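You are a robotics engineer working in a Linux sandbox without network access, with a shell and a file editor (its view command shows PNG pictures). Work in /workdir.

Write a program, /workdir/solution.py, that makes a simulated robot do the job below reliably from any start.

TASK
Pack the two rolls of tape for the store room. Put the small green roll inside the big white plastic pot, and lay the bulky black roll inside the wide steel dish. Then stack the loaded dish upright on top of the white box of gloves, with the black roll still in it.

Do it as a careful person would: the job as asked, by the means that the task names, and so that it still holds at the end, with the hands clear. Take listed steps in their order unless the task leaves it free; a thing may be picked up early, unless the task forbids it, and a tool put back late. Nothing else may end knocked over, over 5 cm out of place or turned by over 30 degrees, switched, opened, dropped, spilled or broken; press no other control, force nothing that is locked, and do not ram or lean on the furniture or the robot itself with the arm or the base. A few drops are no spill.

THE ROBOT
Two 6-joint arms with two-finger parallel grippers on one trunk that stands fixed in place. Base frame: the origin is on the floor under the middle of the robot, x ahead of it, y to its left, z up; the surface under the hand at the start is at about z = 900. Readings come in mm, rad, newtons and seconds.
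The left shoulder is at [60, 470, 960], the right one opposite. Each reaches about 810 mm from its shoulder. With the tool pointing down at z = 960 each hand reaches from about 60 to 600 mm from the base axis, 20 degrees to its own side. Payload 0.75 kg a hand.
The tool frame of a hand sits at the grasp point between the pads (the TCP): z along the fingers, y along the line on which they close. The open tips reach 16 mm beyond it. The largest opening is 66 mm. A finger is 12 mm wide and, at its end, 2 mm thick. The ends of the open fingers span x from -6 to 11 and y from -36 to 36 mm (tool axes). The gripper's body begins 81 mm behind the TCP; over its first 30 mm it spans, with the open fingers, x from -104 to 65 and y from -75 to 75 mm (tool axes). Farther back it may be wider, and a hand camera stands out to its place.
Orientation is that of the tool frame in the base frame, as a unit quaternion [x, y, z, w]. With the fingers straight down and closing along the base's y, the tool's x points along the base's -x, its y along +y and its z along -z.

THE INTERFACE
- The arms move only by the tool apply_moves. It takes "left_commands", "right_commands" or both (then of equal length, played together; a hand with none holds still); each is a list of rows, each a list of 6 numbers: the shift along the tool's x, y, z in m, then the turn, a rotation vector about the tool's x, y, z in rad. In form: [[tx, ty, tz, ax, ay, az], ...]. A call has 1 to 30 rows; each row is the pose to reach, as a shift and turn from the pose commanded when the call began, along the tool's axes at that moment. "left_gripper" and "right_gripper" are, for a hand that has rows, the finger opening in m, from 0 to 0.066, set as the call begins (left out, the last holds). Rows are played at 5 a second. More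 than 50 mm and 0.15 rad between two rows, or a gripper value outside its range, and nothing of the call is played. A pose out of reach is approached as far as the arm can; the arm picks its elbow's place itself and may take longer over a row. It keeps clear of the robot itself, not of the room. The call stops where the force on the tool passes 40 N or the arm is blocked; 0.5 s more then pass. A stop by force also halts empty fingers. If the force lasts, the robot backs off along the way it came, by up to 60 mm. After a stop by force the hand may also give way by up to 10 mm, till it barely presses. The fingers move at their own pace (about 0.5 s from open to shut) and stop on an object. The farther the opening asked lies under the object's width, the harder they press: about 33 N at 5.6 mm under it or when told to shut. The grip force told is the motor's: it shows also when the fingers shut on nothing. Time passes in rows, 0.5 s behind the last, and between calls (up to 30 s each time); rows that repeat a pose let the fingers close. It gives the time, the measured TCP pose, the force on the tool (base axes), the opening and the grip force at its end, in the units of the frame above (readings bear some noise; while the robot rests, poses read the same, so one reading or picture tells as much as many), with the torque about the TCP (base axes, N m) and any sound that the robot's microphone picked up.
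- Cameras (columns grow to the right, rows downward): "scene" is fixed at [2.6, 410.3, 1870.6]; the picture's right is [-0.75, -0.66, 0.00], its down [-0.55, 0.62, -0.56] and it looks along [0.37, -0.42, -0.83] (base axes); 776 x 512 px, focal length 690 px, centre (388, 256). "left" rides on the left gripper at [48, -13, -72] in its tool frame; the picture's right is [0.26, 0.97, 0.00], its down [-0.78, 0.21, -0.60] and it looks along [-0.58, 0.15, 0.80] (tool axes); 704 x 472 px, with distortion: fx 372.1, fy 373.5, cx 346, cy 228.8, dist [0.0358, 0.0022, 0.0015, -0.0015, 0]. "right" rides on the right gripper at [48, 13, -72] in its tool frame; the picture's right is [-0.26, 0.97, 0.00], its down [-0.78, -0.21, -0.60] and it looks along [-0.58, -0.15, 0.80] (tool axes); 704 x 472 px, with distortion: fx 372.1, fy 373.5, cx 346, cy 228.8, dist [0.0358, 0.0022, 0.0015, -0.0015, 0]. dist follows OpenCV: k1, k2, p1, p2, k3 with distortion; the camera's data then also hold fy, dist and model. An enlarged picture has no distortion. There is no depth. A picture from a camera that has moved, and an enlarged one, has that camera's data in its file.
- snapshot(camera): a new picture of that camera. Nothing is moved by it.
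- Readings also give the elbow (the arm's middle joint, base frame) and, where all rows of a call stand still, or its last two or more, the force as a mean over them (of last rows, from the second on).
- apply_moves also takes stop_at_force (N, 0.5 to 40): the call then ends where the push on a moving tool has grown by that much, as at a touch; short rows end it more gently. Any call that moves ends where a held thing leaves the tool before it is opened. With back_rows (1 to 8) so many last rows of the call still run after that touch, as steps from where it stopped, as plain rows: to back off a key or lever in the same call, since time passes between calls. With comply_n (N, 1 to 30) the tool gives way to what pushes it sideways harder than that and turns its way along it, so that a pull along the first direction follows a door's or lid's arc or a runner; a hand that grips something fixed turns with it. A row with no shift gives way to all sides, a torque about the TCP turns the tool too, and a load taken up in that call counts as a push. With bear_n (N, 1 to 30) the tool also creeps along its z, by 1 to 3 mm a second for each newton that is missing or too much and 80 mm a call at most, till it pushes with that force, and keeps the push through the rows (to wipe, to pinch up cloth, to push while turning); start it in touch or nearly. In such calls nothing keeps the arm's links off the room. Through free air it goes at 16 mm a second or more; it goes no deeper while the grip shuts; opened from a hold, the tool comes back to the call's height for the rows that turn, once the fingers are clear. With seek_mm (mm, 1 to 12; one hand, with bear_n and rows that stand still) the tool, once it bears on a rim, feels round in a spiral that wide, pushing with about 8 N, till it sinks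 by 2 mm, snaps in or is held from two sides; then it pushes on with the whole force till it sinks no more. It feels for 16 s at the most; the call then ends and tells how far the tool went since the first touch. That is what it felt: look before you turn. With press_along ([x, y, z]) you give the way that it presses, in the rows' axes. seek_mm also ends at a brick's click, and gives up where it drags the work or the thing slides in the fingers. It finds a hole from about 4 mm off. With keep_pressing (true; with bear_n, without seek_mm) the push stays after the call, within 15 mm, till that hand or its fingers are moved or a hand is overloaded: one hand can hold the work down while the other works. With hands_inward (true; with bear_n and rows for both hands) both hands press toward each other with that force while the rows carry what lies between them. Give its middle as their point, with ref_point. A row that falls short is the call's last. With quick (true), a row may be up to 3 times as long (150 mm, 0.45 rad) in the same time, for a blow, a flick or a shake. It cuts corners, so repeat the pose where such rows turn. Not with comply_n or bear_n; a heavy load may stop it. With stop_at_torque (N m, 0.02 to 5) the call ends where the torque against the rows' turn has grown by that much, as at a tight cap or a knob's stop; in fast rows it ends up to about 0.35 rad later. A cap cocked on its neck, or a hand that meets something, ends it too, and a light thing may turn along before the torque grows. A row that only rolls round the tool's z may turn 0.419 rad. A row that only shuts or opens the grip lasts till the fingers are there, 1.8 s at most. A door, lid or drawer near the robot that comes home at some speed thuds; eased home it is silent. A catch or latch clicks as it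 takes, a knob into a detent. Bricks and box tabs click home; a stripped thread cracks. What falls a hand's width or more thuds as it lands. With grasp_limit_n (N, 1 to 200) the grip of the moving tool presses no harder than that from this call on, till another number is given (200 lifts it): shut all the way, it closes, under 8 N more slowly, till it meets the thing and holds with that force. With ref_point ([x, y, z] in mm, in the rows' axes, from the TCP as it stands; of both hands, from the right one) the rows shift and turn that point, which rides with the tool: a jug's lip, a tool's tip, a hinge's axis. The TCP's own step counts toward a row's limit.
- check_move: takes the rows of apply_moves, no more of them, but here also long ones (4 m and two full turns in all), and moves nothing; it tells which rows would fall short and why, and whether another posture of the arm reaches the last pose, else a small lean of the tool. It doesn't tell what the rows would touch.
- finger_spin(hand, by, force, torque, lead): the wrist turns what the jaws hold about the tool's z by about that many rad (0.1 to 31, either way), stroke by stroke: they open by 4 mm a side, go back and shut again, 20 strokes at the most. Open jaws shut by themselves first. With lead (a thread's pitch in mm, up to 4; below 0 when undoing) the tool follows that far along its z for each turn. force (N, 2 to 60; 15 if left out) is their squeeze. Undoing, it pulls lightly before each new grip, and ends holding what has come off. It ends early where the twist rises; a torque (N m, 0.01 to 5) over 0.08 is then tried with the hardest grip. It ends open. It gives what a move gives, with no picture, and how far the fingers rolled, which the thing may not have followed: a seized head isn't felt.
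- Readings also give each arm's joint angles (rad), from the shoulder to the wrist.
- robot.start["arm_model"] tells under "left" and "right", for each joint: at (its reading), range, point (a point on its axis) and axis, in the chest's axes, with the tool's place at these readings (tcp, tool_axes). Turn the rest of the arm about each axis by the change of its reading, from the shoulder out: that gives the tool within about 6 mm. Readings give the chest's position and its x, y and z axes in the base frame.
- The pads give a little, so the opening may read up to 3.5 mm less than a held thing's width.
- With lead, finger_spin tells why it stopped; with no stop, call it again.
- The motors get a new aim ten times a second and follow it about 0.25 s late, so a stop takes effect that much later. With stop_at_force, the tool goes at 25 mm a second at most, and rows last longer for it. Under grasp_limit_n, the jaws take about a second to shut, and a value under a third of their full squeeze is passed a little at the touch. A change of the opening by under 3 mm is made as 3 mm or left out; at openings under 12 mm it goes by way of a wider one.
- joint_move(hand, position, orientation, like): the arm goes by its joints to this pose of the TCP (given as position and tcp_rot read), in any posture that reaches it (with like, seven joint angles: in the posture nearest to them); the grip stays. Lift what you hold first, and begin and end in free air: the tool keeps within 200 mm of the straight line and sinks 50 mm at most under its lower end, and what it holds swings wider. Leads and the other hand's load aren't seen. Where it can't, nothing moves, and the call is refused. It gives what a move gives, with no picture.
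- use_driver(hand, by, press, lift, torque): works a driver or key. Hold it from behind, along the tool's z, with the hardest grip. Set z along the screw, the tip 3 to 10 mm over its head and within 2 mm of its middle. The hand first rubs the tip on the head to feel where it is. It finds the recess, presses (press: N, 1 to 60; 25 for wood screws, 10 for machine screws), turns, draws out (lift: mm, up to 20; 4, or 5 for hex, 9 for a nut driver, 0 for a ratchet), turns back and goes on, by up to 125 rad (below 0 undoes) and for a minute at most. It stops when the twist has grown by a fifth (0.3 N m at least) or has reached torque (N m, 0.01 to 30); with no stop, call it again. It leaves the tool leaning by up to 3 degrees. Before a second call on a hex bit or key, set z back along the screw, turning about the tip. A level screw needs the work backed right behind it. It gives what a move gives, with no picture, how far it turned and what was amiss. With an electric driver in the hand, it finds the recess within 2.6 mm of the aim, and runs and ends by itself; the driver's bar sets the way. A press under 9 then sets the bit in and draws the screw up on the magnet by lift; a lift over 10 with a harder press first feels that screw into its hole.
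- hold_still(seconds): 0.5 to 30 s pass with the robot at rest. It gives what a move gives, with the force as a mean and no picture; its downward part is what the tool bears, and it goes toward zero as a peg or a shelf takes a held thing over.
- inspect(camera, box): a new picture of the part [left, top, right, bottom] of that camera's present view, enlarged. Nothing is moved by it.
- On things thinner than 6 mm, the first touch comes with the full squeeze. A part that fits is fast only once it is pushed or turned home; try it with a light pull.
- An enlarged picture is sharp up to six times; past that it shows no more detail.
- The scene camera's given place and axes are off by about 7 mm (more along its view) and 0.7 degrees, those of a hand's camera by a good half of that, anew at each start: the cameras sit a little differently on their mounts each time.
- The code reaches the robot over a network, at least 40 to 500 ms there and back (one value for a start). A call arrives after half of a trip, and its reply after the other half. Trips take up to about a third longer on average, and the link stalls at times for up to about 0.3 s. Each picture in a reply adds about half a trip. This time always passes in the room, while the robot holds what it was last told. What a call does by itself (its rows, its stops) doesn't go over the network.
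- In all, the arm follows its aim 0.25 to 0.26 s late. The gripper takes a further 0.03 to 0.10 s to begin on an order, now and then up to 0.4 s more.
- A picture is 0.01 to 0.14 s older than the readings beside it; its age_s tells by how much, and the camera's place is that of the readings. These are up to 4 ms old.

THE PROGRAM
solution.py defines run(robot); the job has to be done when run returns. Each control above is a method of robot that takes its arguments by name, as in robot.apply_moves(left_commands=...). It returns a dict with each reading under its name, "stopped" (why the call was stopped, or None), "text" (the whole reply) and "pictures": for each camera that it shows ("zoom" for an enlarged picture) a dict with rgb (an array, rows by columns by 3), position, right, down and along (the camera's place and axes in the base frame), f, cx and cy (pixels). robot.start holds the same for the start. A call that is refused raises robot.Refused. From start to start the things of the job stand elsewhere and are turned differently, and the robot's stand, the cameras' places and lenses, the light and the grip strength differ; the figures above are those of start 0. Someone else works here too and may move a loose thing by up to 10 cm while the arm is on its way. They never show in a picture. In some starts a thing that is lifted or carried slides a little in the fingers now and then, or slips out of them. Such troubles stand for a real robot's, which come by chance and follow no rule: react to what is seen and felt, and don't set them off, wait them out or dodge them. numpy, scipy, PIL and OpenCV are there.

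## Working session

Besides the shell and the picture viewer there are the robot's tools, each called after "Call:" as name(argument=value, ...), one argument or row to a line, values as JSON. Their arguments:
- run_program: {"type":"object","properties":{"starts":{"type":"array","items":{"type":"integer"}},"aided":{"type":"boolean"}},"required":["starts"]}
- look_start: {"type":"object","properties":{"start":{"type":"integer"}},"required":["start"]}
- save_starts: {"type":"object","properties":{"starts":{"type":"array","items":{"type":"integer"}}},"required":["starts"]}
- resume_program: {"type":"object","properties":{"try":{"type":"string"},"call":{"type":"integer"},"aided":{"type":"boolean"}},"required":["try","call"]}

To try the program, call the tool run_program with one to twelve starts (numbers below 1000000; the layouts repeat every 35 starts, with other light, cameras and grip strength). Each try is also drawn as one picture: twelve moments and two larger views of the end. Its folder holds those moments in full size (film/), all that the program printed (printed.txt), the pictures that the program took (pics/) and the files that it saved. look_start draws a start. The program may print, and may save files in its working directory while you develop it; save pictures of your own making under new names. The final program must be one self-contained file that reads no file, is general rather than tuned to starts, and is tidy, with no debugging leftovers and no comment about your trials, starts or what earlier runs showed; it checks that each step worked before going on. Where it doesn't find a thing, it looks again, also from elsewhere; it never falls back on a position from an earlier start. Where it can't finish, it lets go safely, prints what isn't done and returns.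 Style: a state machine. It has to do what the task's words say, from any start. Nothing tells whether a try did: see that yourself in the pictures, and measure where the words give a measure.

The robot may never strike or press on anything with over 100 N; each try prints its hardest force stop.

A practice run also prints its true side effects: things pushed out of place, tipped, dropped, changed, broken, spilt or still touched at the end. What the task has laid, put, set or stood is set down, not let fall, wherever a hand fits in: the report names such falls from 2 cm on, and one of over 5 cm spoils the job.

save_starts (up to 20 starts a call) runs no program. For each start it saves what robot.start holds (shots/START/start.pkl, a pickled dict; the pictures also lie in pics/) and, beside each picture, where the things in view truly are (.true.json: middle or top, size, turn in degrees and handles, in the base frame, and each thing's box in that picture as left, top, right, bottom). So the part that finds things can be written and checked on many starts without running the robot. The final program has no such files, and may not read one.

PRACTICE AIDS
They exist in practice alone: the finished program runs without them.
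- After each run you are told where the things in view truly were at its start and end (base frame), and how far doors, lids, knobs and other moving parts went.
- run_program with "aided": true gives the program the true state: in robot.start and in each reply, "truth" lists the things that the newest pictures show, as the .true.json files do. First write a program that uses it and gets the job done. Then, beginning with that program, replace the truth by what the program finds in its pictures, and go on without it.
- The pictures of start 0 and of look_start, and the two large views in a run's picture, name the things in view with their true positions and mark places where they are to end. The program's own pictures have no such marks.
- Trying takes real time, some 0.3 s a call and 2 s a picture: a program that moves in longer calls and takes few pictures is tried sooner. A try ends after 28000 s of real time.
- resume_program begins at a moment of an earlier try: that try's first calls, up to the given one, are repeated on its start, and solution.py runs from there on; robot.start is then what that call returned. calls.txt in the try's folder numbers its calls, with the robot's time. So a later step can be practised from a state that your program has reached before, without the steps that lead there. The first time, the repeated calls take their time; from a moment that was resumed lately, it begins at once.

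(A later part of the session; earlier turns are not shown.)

View /workdir/runs/036_start4223/film.png

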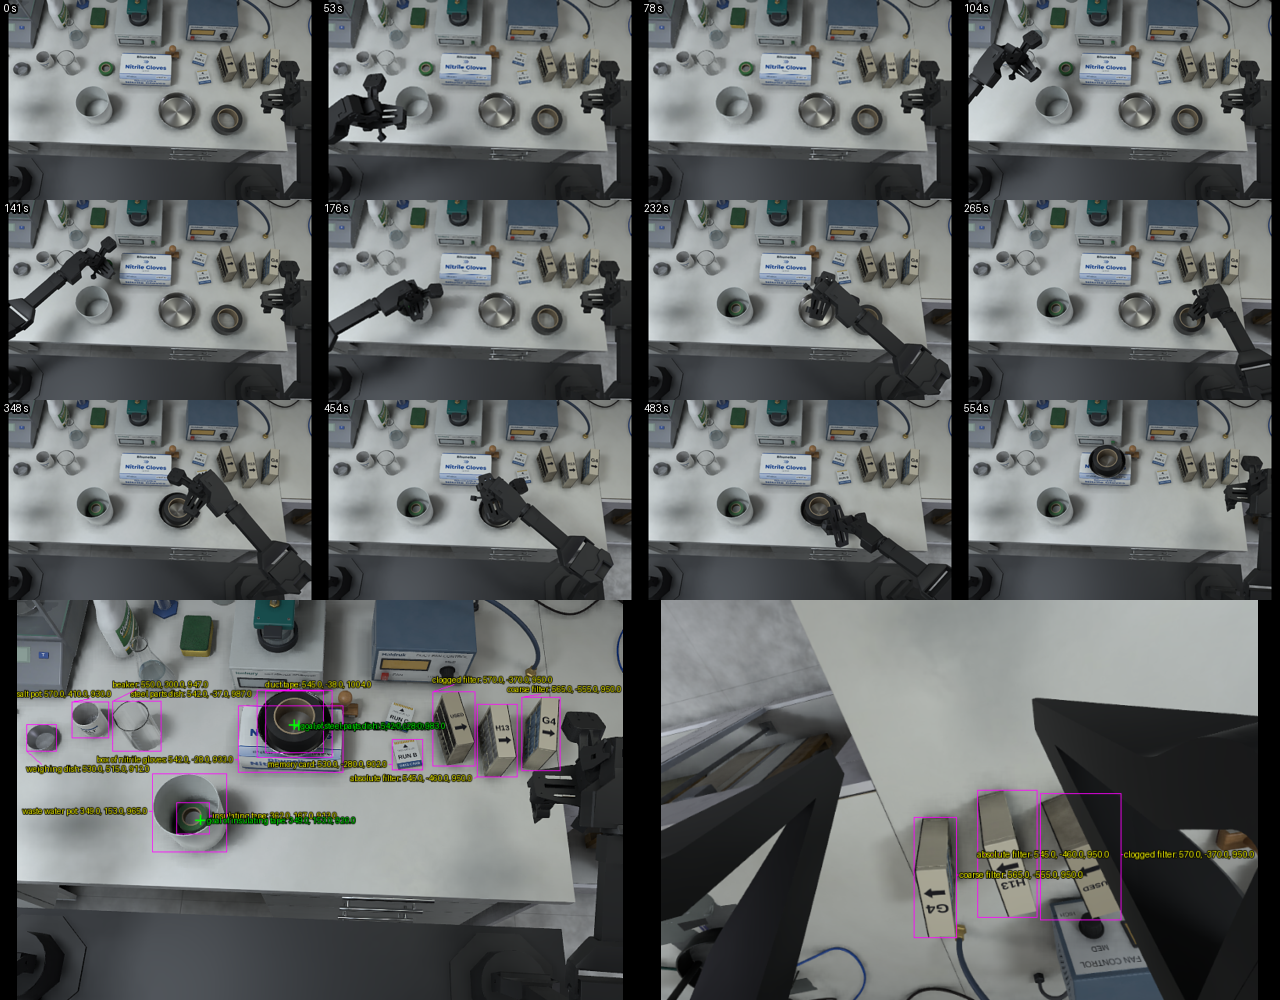

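```bash
cd /workdir && cat src/e_plan.py
```

```text
# ----------------------------------------------------------------------------------- errands

AZIMUTHS = range(0, 360, 15)
PITCHES = (0, -12, 12, -24, 24, -36, 36, -46, 46)


@dataclass(frozen=True)
class Stance:
    """Where on a round wall the hand stands, which finger is outside, and how it leans along the wall.

    Once the thing is held, its place in the tool frame tells how the hand has to stand.
    """
    azimuth: float
    side: int
    pitch: float
    held: Place = None


@dataclass(frozen=True)
class Grip:
    """A pinch on the wall of a round thing, with one finger inside and one outside."""
    radius: float
    height: float
    depth: float
    flare: float
    slope: float
    wall: float
    entry_gap: float
    release_gap: float
    shallowing: float = 0.0

    def shallows(self, stance):
        """How much less deep a leaning finger goes, since its broad side would wedge in a narrow bore."""
        return min(self.shallowing * max(stance.pitch, -0.3 * stance.pitch), 10)

    def rotation(self, stance):
        outward, flare = heading(stance.azimuth), np.radians(self.flare)
        along = -np.cos(flare) * UP - np.sin(flare) * outward
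        across = stance.side * (np.cos(flare) * outward - np.sin(flare) * UP)
        upright = Rot.from_matrix(np.column_stack([np.cross(across, along), across, along]))
        return upright * Rot.from_euler("y", stance.pitch, degrees=True)

    def back(self, stance):
        """The direction in which the fingers slide off the wall."""
        return unit(UP + np.tan(np.radians(self.slope)) * heading(stance.azimuth))

    def pose(self, place, stance, off=0.0):
        tilt = turn_onto(UP, place.up)
        rotation = tilt * self.rotation(stance)
        if stance.held:
            rotation = turn_onto(rotation.apply(stance.held.up), place.up) * rotation
            return Pose(place.foot - rotation.apply(stance.held.foot), rotation)
        pinch = self.radius * heading(stance.azimuth) + self.height * UP
        pinch += (off + self.shallows(stance)) * self.back(stance)
        return Pose(place.foot + tilt.apply(pinch) - rotation.apply(TIP - self.depth / 2 * UP), rotation)

    def holds(self, gap):
        return 0.5 * self.wall < gap < self.wall + 9


class Errand:
    """Taking a thing to a target and leaving it there.

    The landmark is what the hand looks at first.  The leeway is how far from its noted place the
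    loaded hand may see the target.  The descent lists the heights over the final pose that the
    hand feels its way through.
    """
    may_lean, speed, weight = False, 18.0, 0.0

    def stances(self, picked):
        return [replace(picked, azimuth=azimuth) for azimuth in AZIMUTHS]

    def pose(self, arm, target, stance, height):
        return self.grip.pose(Place(target.foot + (self.rest + height) * UP, UP), stance)

    def drawback(self, arm, target, stance):
        return 0.0

    def way_out(self, arm, target, stance):
        return [arm.pose.moved(self.grip.back(stance) * (self.grip.depth + 30))]

    def roll_cost(self, degrees):
        return 0.03 * abs(degrees) + (0.0 if self.may_lean else 0.8) * max(abs(degrees) - 90, 0)

    def spots(self, origin, picked):
        """The drawback, the place and the stance for each way of setting the thing down where it came from."""
        shifts = [np.zeros(3)] + [r * s for r in (40, 80) for s in SPOKES[::9] if origin.foot[2] < BENCH_Z + 30]
        return [(0.5 * np.linalg.norm(shift), Place(origin.foot + shift, UP), replace(picked, azimuth=azimuth))
                for shift in shifts for azimuth in AZIMUTHS[::2]]

    def picked_at(self, bench, place):
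        """Make use of the close look that the hand has had at the thing."""

    def arrived(self, touched, left):
        return touched and left < self.early


class GreenIntoPot(Errand):
    """The hand goes in till its body is just over the rim, which is as deep as it fits."""
    words = "putting the green roll inside the pot"
    thing, target, carried, landmark = GREEN, POT, (GREEN,), GREEN
    may_lean, leeway = True, 45
    grip = Grip(radius=24.2, height=12.5, depth=13, flare=0, slope=0, wall=13.4, entry_gap=38, release_gap=21)
    hover, descent, early = 125, (112, 102, 92, 82, 60, 40, 24, 14, 8, 4, 0), 12

    def stances(self, picked):
        return [replace(picked, azimuth=azimuth, pitch=pitch)
                for azimuth in AZIMUTHS for pitch in (0, -7, 7, -14, 14, -22, 22)]

    def pose(self, arm, target, stance, height):
        rotation = self.grip.rotation(stance)
        depth = rotation.apply(np.vstack([RAIL, CAMERA_BLOCK]))[:, 2].min()
        level = target.foot[2] + POT.height + 1.5 - depth + height
        middle = np.array([TIP[0], -9.0 * stance.side, np.interp(height, (0, 100), (-15, 12))])

        def centred(rotation):
            return Pose(np.append((target.foot - rotation.apply(middle))[:2], level), rotation)

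        return centred(arm.within_reach(centred(rotation)).rotation if height else rotation)

    def drawback(self, arm, target, stance):
        """A leaning hand cannot go as deep as an upright one."""
        return 1.5 * (self.pose(arm, target, stance, 0).position[2] - target.foot[2] - 60.5)

    def way_out(self, arm, target, stance):
        return [self.pose(arm, target, stance, height) for height in (20, 50, 85, self.hover)]

    def picked_at(self, bench, place):
        """The roll tells how high the bench is to this hand."""
        pot = bench.places[POT]
        bench.places[POT] = pot.moved((np.clip(place.foot[2], BENCH_Z - 5, BENCH_Z + 8) - pot.foot[2]) * UP)

    def arrived(self, touched, left):
        return left < self.early

    def expect(self, bench):
        """Note where the thing should be after it was let go."""

    def seems_done(self, bench):
        return False


class BlackIntoDish(Errand):
    """Towards the end of the arm's reach the roll is tipped a little, and lands on its near edge."""
    words = "laying the black roll inside the dish"
    thing, target, carried, landmark = BLACK, DISH, (BLACK,), DISH
    rest, weight, leeway = DISH.floor, 2.0, 16
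    grip = Grip(radius=47.7, height=32.0, depth=32, flare=0, slope=0, wall=18.9, entry_gap=40, release_gap=28,
                shallowing=0.3)
    hover, descent, early = 66, (50, 40, 31, 25, 19, 14, 10, 7, 4, 1, -2, -5, -8, -11, -14), 17

    def _tip(self, arm, target, stance, height):
        slack = arm.slack(super().pose(arm, target, stance, max(height, 10)), most_roll=np.inf)
        return np.clip((19 - slack) / 1.3, 0, 20)

    def pose(self, arm, target, stance, height):
        tip = self._tip(arm, target, stance, height)
        foot = target.foot + (self.rest + height + BLACK.radius * np.sin(np.radians(tip))) * UP
        return self.grip.pose(Place(foot, arm.leaned(Rot.identity(), foot, tip).apply(UP)), stance)

    def drawback(self, arm, target, stance):
        return 0.12 * self._tip(arm, target, stance, 0) ** 2

    def expect(self, bench):
        bench.places[BLACK] = bench.places[DISH].moved(DISH.floor * UP)

    def seems_done(self, bench):
        return bench.dish_loaded

    def is_done(self, bench):
        if not bench.dish_loaded:
            return False
        roll, dish = bench.places[BLACK], bench.places[DISH]
        return roll.tilt < 8 and np.linalg.norm(roll.foot - dish.at(DISH.floor)) < 11


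class DishOntoBox(Errand):
    """The hand flares out more than the wall does, which makes up for the sag of the loaded dish."""
    words = "stacking the loaded dish on the box of gloves"
    thing, target, carried, landmark = DISH, BOX, (DISH, BLACK), BOX
    rest, weight, speed, leeway = BOX.height, 4.5, 14.0, 26
    grip = Grip(radius=69.5, height=30.2, depth=25, flare=26, slope=19, wall=2.4, entry_gap=14, release_gap=15)
    hover, descent, early = 42, (33, 26, 20, 15, 11, 8, 5, 2, -1, -4, -7, -10, -13, -16, -19), 18

    def pose(self, arm, target, stance, height):
        """The dish lands on its far side first, and at the end of the arm's reach it goes a little nearer."""
        strain = np.clip((18 - arm.slack(super().pose(arm, target, stance, self.hover))) / 7, 0, 1)
        corner = np.sign(target.rotation.inv().apply(arm.shoulder - target.foot)) * (20, 6, 0)
        pose = super().pose(arm, target.moved(strain * target.rotation.apply(corner)), stance, height)
        dip = np.interp(height, (15, self.hover), (5, 0)) * np.cross(heading(stance.azimuth), UP)
        return Pose(pose.position, Rot.from_rotvec(dip, degrees=True) * pose.rotation)

    def expect(self, bench):
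        bench.places[DISH] = Place(bench.places[BOX].at(BOX.height), UP)
        bench.places[BLACK] = bench.places[DISH].moved(DISH.floor * UP)

    def _offset(self, bench):
        box = bench.places[BOX]
        return np.abs(box.rotation.inv().apply(bench.places[DISH].foot - box.at(BOX.height)))

    def seems_done(self, bench):
        return (self._offset(bench) < (BOX.length / 2, BOX.width / 2, 25)).all()

    def is_done(self, bench):
        return bench.dish_loaded and bench.places[DISH].tilt < 6 and (self._offset(bench) < (42, 24, 15)).all()


class PotAside(Errand):
    """A pot that leaves the hand no room at a thing is set back where it first stood, or a little beside that.

    This is done only once, and without turning the pot.
    """
    words = "setting the pot aside"
    thing, target, carried = POT, POT, (POT,)
    rest, weight, hover = 0.0, 1.0, 45
    grip = Grip(radius=60.3, height=118.0, depth=24, flare=3.5, slope=3.5, wall=2.0, entry_gap=26, release_gap=16)

    def __init__(self):
        self.crowded = self.home = None

    def may_free(self, bench, shape):
        self.crowded = bench.places[shape].foot
        return (self.home is None and POT in bench.places
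                and apart(bench.places[POT].foot, self.crowded) < POT.radius + shape.radius + 57)

    def stances(self, picked):
        return [picked]

    def picked_at(self, bench, place):
        shift = (bench.first_seen.get(POT, place).foot - place.foot) * (1, 1, 0)
        self.home = place.foot + shift * (np.linalg.norm(shift) > 25)

    def spots(self, origin, picked):
        feet = [self.home + distance * spoke for distance in (0, 18, 35) for spoke in SPOKES[::6]]
        return [(3 * max(190 - apart(foot, self.crowded), 0) + apart(foot, self.home), Place(foot, UP), picked)
                for foot in feet]


# ---------------------------------------------------------------------------------- planning

CRAMPED, IMPOSSIBLE = 110.0, 1000.0
SIGHT = unit(np.array([-0.32, 0.0, 0.95]))


def cheapest(options):
    return min(options, key=lambda option: option[0])


class Planner:
    """Chooses poses and routes of one arm by their cost in reach and in room."""

    def __init__(self, bench, arm):
        self.bench, self.arm = bench, arm

    def cost(self, poses, points, known):
        total = 0.0
        for pose in poses:
            slack = self.arm.slack(pose)
            outline = pose.to_base(points)
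            clear = min(room(outline, known).min(), pose.to_base(BODY)[:, 2].min() - BENCH_Z)
            nearby = self.bench.clutter[apart(self.bench.clutter, pose.position) < 200]
            total += (0.11 * np.clip(25 - slack, 0, 40) ** 2 + 0.7 * np.clip(16 - slack, 0, 16) ** 2
                      + 0.06 * max(30 - clear, 0) ** 2
                      + 0.12 * max(20 - room(outline, self.bench.glass).min(), 0) ** 2
                      + 0.15 * np.maximum(20 - room(outline, nearby), 0).sum()
                      + IMPOSSIBLE * (slack < 0 or clear < 0))
        return total

    def placings(self, errand, picked, load=np.zeros((0, 3))):
        """The cost, the stance and the hand's roll for each way of leaving a thing that was picked in a stance."""
        target = self.bench.places[errand.target]
        points = np.vstack([hand_points(errand.grip.release_gap), load])
        known = self.bench.columns(without=(errand.target, errand.thing, BLACK))

        def option(stance):
            low = errand.pose(self.arm, target, stance, 0)
            if self.arm.slack(low) < 0:
                return 3 * IMPOSSIBLE, stance, 0.0
            high = errand.pose(self.arm, target, stance, errand.hover)
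            cost = self.cost([low, high], points, known) + errand.drawback(self.arm, target, stance)
            return cost, stance, self.arm.roll(low)

        return [option(stance) for stance in errand.stances(picked)]

    def placing(self, errand, picked, load):
        """The cost and the stance for leaving what the hand holds."""
        now = self.arm.roll(self.arm.pose)
        return cheapest((cost + errand.roll_cost(roll - now), stance)
                        for cost, stance, roll in self.placings(errand, picked, load))

    def picking(self, errand):
        """The cost of an errand, the stance for picking its thing and the stance for leaving it."""
        grip, place = errand.grip, self.bench.places[errand.thing]
        nested = errand.thing in (BLACK, DISH) and self.bench.dish_loaded
        known = self.bench.columns(without=(BLACK, DISH) if nested else (errand.thing,))
        narrow, wide = hand_points(grip.entry_gap), hand_points(OPEN)

        def option(stance):
            low, hover = grip.pose(place, stance), grip.pose(place, stance, grip.depth + 30)
            if self.arm.slack(low) < 0:
                return 3 * IMPOSSIBLE, stance, 0.0
            higher = self.arm.within_reach(hover.moved(60 * UP))
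            cost = self.cost([low], narrow, known) + self.cost([hover, higher], wide, known)
            likeness = sum(max(1 - low.turn_to(failed) / 50 - apart(low.position, failed.position) / 80, 0)
                           for failed in self.bench.failed_grasps)
            poor_view = max(-24 - stance.pitch, 0) * (stance.side == self.arm.side)
            cost += 0.012 * stance.pitch ** 2 + 2 * grip.shallows(stance) + 1.2 * poor_view + 50 * likeness
            return cost, stance, self.arm.roll(low)

        best = (np.inf, None, None)
        for pitch, side in product(PITCHES, (1, -1)):
            picks = [option(Stance(azimuth, side, pitch)) for azimuth in AZIMUTHS]
            price, stance, _ = cheapest(picks)
            if price < best[0]:
                pairs = product(picks, self.placings(errand, stance))
                best = cheapest([best, *((a[0] + b[0] + errand.roll_cost(b[2] - a[2]), a[1], b[1]) for a, b in pairs)])
        return best

    def viewpoints(self, shape, like):
        """Poses from which the hand's camera has a clear view of a thing, first those turned like a given one."""
        top = self.bench.places[shape].at(shape.height)
        known = self.bench.columns(without=(BLACK, DISH, BOX) if shape in (BLACK, DISH, BOX) else (shape,))
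        upright = turn_onto(like.apply(UP), -UP) * like

        def option(turn, lean):
            rotation = self.arm.leaned(yaw(turn) * upright, top, lean)
            sight = rotation.apply(SIGHT)
            pose = Pose(top - sight * max(175, (CRUISE_Z - top[2]) / max(-sight[2], 0.4)), rotation)
            ray = np.linspace(top, pose.to_base(self.arm.camera.origin), 12)[2:]
            return (self.cost([pose], BODY, known) + np.maximum(30 - room(ray, known), 0).max()
                    + 0.05 * abs(turn) + 0.15 * lean + 0.4 * max(angle_between(sight, -UP) - 20, 0)), pose

        options = [cheapest(option(turn, lean) for lean in range(0, 50, 8)) for turn in range(-135, 181, 45)]
        return [pose for cost, pose in sorted(options, key=lambda option: option[0]) if cost < IMPOSSIBLE]

    def glance(self, errand, stance, load, view, share):
        """A pose near the hover from which a share of the target shows, in a view masked like the present one."""
        target, here = self.bench.places[errand.target], self.arm.pose
        hover = errand.pose(self.arm, target, stance, errand.hover)
        outline = target.to_base(np.vstack([edge.points for edge in errand.target.edges(1000 * UP)]))
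        points, known = np.vstack([hand_points(errand.grip.wall), load]), self.bench.columns()

        def option(shift):
            pose = hover.moved(shift)
            shown = view.sees(view.project(here.to_base(pose.to_tool(outline)))).mean()
            return 140 * max(share - shown, 0) + 0.1 * np.linalg.norm(shift) + self.cost([pose], points, known), pose

        asides = [np.zeros(3)] + [distance * s for distance in (25, 50, 75, 105) for s in SPOKES[::6]]
        return cheapest(option(aside + rise * UP) for aside in asides for rise in (0, 30))[1]

    def route(self, errand, goal, load):
        """Waypoints that take a load to a goal as low and as straight as there is room for."""
        start, points = self.arm.pose, np.vstack([hand_points(errand.grip.wall), load])
        known = self.bench.columns(without=(errand.thing,))
        middle = self.arm.between(start, goal, 2, errand.may_lean)[0]
        aside = np.cross(UP, heading(bearing(goal.position - start.position)))

        def reachable(pose):
            return self.arm.within_reach(pose) if errand.may_lean else pose

        options = []
        for rise, detour, stay_high in product((0, 30, 60, 90, 120), (0, -70, 70, -140, 140), (False, True)):
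            height = max(start.position[2], goal.position[2]) + rise
            bias = 0.25 * rise + 0.06 * abs(detour)
            if (stay_high and not rise) or (options and bias > min(option[0] for option in options)):
                continue
            waypoints = [reachable(p.raised_to(height)) for p in (start, middle.moved(detour * aside), goal)]
            waypoints = waypoints[:2 + stay_high] + [goal]
            poses = [p for a, b in zip([start] + waypoints, waypoints)
                     for p in self.arm.line(a, b, 25.0, 20.0, errand.may_lean)]
            options.append((0.3 * self.cost(poses, points, known) + bias, waypoints))
        cost, waypoints = cheapest(options)
        if cost > IMPOSSIBLE:
            raise Trouble(f"there is no free way for the {errand.thing.name}")
        return waypoints

    def free_spot(self, errand, origin, picked, load):
        """A place at or near the origin where a load can be set down, and the stance for that."""
        points, known = np.vstack([hand_points(errand.grip.release_gap), load]), self.bench.columns()
        known = known[known[:, 3] > origin.foot[2] + 12]

        def option(drawback, spot, stance):
            poses = [errand.grip.pose(spot.moved(height * UP), stance) for height in (0, 45)]
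            towards_edge = max(min(origin.foot[0], 320) - spot.foot[0], 0)
            return self.cost(poses, points, known) + drawback + 2 * towards_edge, spot, stance

        return cheapest(option(*way) for way in errand.spots(origin, picked))[1:]

    def parking(self):
        """A pose beside the work area where the arm hides least from the scene camera."""
        def option(swing):
            turn = yaw(self.arm.side * swing)
            pose = Pose(self.arm.shoulder + turn.apply([240.0, 0, 200]), turn * DOWN)
            return self.bench.hidden_by(self.arm, pose) + swing / 2000, pose

        return cheapest(option(swing) for swing in (0, 40, 80, 110))[1]
```

```bash
cd /workdir && head -108 runs/036_start4223/trace.txt | cut -c1-200; cat dev/pl2.py; ls dev
```

```text
[0] t0 SURVEY green roll left 
   [2] zoom black roll [ 326.8 -356.3  900. ] tilt0.0 q0.27 o0.90 s1.00
   [2] search black roll none
   scene dish [ 356.1 -157.1  900. ] tilt0.0 q0.73 o0.82 s1.00 
   [3] search box of gloves none
   [4] zoom pot [ 291.1 -338.2  900. ] tilt0.0 q0.18 o0.18 s1.00
   [4] search pot none
   [4] search green roll none
   [6] zoom black roll [ 326.8 -356.3  900. ] tilt0.0 q0.26 o0.90 s1.00
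   [6] search black roll none
   [6] search box of gloves none
   [7] zoom pot [ 291.1 -338.   900. ] tilt0.0 q0.20 o0.20 s1.00
   [7] search pot none
   [7] search green roll none
   glass [[543.1 304.   37.  995. ]] None
[7] t0 SEARCH green roll left 
   [9] hand green roll [568.2 133.9 898.5] tilt1.4 q0.98 o0.98 s0.26 near [566. 137. 900.] 
   [9] hand green roll [398.1  70.5 900.2] tilt0.6 q0.03 o0.08 s0.09 near [393.  83. 900.] 
   [9] hand green roll [821.5  30.  949.4] tilt4.6 q0.05 o0.14 s0.08 near [763.  48. 900.] 
   [9] hand pot [358.1 158.  907.5] tilt2.3 q0.94 o0.94 s0.25 near [354. 161. 900.] 
   [9] hand pot [772.9 527.7 931.1] tilt3.0 q0.46 o0.46 s0.55 near [751. 515. 900.] 
   [9] hand pot [442.8 486.7 910.8] tilt2.5 q0.33 o0.33 s0.65 near [459. 483. 900.] 
   [11] hand green roll [555.5 146.6 898.3] tilt2.8 q0.97 o0.97 s1.00 near [566.6 141.4 891.8] 
   [13] hand pot [364.3 158.  902.3] tilt2.6 q0.62 o0.62 s1.00 near [346.4 160.6 900.6] 
   [15] hand pot [370.  147.3 905.7] tilt2.9 q0.76 o0.76 s1.00 near [366. 149. 900.] 
   [15] hand pot [621.4  57.9 889.1] tilt3.7 q0.46 o0.46 s1.00 near [596.  57. 900.] 
   [15] hand pot [491.   27.9 903. ] tilt2.8 q0.41 o0.41 s0.75 near [486.  27. 900.] 
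   [17] hand pot [366.3 156.8 905.2] tilt2.9 q0.66 o0.66 s1.00 near [355.9 152.8 898.8] 
[17] t65 SURVEY green roll left 
   [20] zoom black roll [ 326.9 -356.3  900. ] tilt0.0 q0.26 o0.91 s1.00
   [20] search black roll none
   [20] search box of gloves none
   [21] zoom pot [ 291.  -337.6  900. ] tilt0.0 q0.19 o0.19 s1.00
   [21] search pot none
   [21] search green roll none
   glass [[543.1 304.1  37.  995. ]] None
[21] t71 PREVIEW green roll left 
   [23] hand green roll [558.3 144.9 901.5] tilt3.2 q0.96 o0.96 s1.00 near [546.9 142.3 896.5] 
   scene green roll [541.5 153.1 900. ] tilt0.0 q0.88 o0.99 s0.60 
   shift [  7.3 -13.    0. ]
   [27] zoom pot [354.  147.8 900. ] tilt0.0 q0.43 o0.43 s1.00
   [28] zoom pot [ 298.3 -351.2  900. ] tilt0.0 q0.20 o0.20 s1.00
   [28] search pot none
   [30] hand pot [354.5 150.5 901. ] tilt0.3 q0.74 o0.74 s0.95 near [353.8 150.9 901.8] 
   [32] zoom pot [354.1 148.1 900. ] tilt0.0 q0.35 o0.35 s0.78
   [33] zoom pot [ 298.5 -350.8  900. ] tilt0.0 q0.17 o0.17 s1.00
   [33] search pot none
   shift [  7.3 -13.    0. ]
[33] t93 PICK green roll left 
   plan 10 Stance(azimuth=225, side=-1, pitch=-24)
   [35] hand green roll [546.5 138.8 895. ] tilt0.6 q0.96 o0.96 s1.00 near [548.8 140.1 896.5] 
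   [37] zoom black roll [ 334.1 -369.3  900. ] tilt0.0 q0.28 o0.91 s1.00
   [37] search black roll none
   [38] zoom box of gloves [ 466.1 -591.8  900. ] tilt0.0 q0.25 o0.39 s0.24
   [38] search box of gloves none
   [39] zoom pot [354.1 148.  900. ] tilt0.0 q0.38 o0.38 s1.00
   [40] zoom pot [ 298.4 -350.8  900. ] tilt0.0 q0.17 o0.17 s1.00
   [40] search pot none
   plan 9 Stance(azimuth=225, side=-1, pitch=-24)
   [43] hand green roll [548.7 143.1 900.3] tilt0.9 q0.99 o0.99 s0.88 near [546.5 140.9 894.1] 
   [49] last green roll [548.4 141.8 900.3] tilt0.2 q0.98 o0.98 s0.79 d [-0.3 -0.2  0.3]
   feel False 939:3.0/4 930:2.4/4 930:2.2/-2 923:3.5/4 xy [-0.3  0.2]
   gap 13.6 grip 33 [531.2 124.3 922.9]
   hold gap 13.2 [531.8 124.1 951.3]  
[58] t141 CARRY green roll left Stance(azimuth=225, side=-1, pitch=-24)
   [60] zoom black roll [ 334.1 -369.3  900. ] tilt0.0 q0.28 o0.91 s1.00
   [60] search black roll none
   [61] zoom box of gloves [ 466.  -591.7  900. ] tilt0.0 q0.23 o0.36 s0.24
   [61] search box of gloves none
   [62] zoom pot [354.2 148.1 900. ] tilt0.0 q0.42 o0.42 s1.00
   [63] zoom pot [ 298.3 -350.9  900. ] tilt0.0 q0.19 o0.19 s1.00
   [63] search pot none
   glance [-21.7  12.5   0. ]
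   hold gap 13.2 [ 329.1  150.  1102.5]  
[65] t157 AIM green roll left 
   [66] confirm pot [354.2 149.7 897.3] tilt0.1 q0.58 o0.58 s0.22 aim [353.9 149.  900.3] 28 
   hold gap 13.2 [ 339.1  148.4 1100.2]  
[71] t164 SET_DOWN green roll left Stance(azimuth=195, side=-1, pitch=0)
   feel False 1073:3.2/0 1063:3.4/9 1053:-1.3/8 1043:-2.9/8 1021:-5.3/6 1001:0.6/6 985:3.1/6 975:2.6/-0 969:2.4/7 965:0.0/7 961:-0.8/7 xy [-0.4  0.3]
   hold gap 13.2 [345.9 144.5 960. ]  
   gap 21.1 grip 0 [345.7 144.6 958.2]
[84] t186 CHECK green roll left 
[87] t188 SURVEY green roll left 
   [90] zoom black roll [ 334.1 -369.3  900. ] tilt0.0 q0.27 o0.91 s1.00
   [90] search black roll none
   [91] zoom box of gloves [ 467.2 -592.2  900. ] tilt0.0 q0.31 o0.36 s0.24
   [91] search box of gloves none
   [92] zoom pot [350.7 144.1 900. ] tilt0.0 q0.34 o0.34 s1.00
   [93] zoom pot [ 298.4 -350.6  900. ] tilt0.0 q0.19 o0.19 s1.00
   [93] search pot none
   glass [[550.4 291.   37.  995. ]] None
[93] t192 SEARCH black roll left 
   [95] hand black roll [ 308.  -372.3  892. ] tilt3.9 q0.94 o0.94 s1.00 near [ 307. -372.  900.] 
   [95] hand black roll [ 685.  -281.5  892.8] tilt1.3 q0.16 o0.31 s1.00 near [ 676. -277.  900.] 
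   [95] hand black roll [ 687.  -281.8  891.6] tilt1.0 q0.16 o0.31 s1.00 near [ 632. -292.  900.] 
   [97] hand black roll [ 314.7 -362.5  897.4] tilt4.2 q0.96 o0.96 s0.95 near [ 328.4 -373.7  899.2] 
[97] t212 SURVEY black roll right 
   [100] zoom black roll [ 334.1 -369.3  900. ] tilt0.0 q0.27 o0.90 s1.00
   [100] search black roll none
   [101] zoom box of gloves [ 465.9 -591.5  900. ] tilt0.0 q0.26 o0.41 s0.23
   [101] search box of gloves none
   [102] zoom pot [350.7 144.1 900. ] tilt0.0 q0.33 o0.33 s1.00
   [102] search pot none
   glass [[550.4 291.   37.  995. ]] None
[102] t214 PREVIEW black roll right 
   [104] hand dish [ 346.1 -170.9  897.9] tilt4.2 q0.97 o0.97 s0.97 near [ 363.4 -170.1  900. ] 
   shift [  4.6 -20.    0. ]
[106] t232 PICK black roll right 
import glob,pickle,sys,json,numpy as np
exec(''.join(open(f).read() for f in sorted(glob.glob('/workdir/src/[a-f]_*.py'))))
np.set_printoptions(suppress=True,precision=1,linewidth=200)
class R: pass
NM={GREEN:'insulating tape',POT:'waste water pot',BLACK:'duct tape',DISH:'steel parts dish',BOX:'box of nitrile gloves'}
def setup(s):
    r=R(); r.start=pickle.load(open(f'/workdir/shots/{s}/start.pkl','rb'))
    job=Job(r)
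    T={t['name']:t for t in json.load(open(f'/workdir/shots/{s}/pics/000_scene.true.json'))['things'] if 'centre' in t}
    for sh,n in NM.items(): job.bench.places[sh]=Place(np.array(T[n]['centre'][:2]+[900.]),UP,-90. if sh is BOX else 0.)
    return job
def report(job,k,tag=''):
    e=job.errands[k]; b=job.bench
    res=[(Planner(b,a).picking(e),a) for a in job.arms]
    (c,p,l),a=min(res,key=lambda r:r[0][0])
    pl=b.places[e.thing]; tg=b.places[e.target]
    sl=[a.slack(x) for x in (e.grip.pose(pl,p),e.grip.pose(pl,p,e.grip.depth+30),e.pose(a,tg,l,0),e.pose(a,tg,l,e.hover))]
    print(tag,e.thing.name[:5],a.name[0],'cost %3.0f'%c,'az',p.azimuth,'->',l.azimuth,'side*arm',p.side*a.side,'pitch',p.pitch,'slack',np.round(sl).astype(int),'other %.0f'%max(r[0][0] for r in res),flush=True)
if __name__=='__main__':
    ks=[int(c) for c in sys.argv[1]]
    for s in (map(int,sys.argv[2:]) if sys.argv[2:] else range(35)):
        job=setup(s); b=job.bench
        if 0 in ks: report(job,0,s)
        del b.places[GREEN]
        if 1 in ks: report(job,1,s)
        b.places[BLACK]=b.places[DISH].moved(14*UP)
        if 2 in ks: report(job,2,s)
b1.py
base.py
build.sh
c1.py
c2.py
c3.py
campose.pkl
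cf3.py
cl2.py
e1.py
e2.py
e3.py
e4.py
e5.py
g1.py
g2.py
g3.py
g4.py
inj_black.py
inj_blind.py
inj_drop.py
inj_pot.py
l1.py
lib.py
mont.py
p1.py
p2.py
park1.py
pic.py
picn.py
pl2.py
q1.py
q2.py
q3.py
q4.py
q5.py
q6.py
q7.py
q8.py
r1.py
src_017
src_020
src_020b
src_026
src_028
src_035
sub.py
sum.py
t1.py
t2.py
t3.py
t4.py
t5.py
tab.py
trace.py
w1.py
w2.py
```

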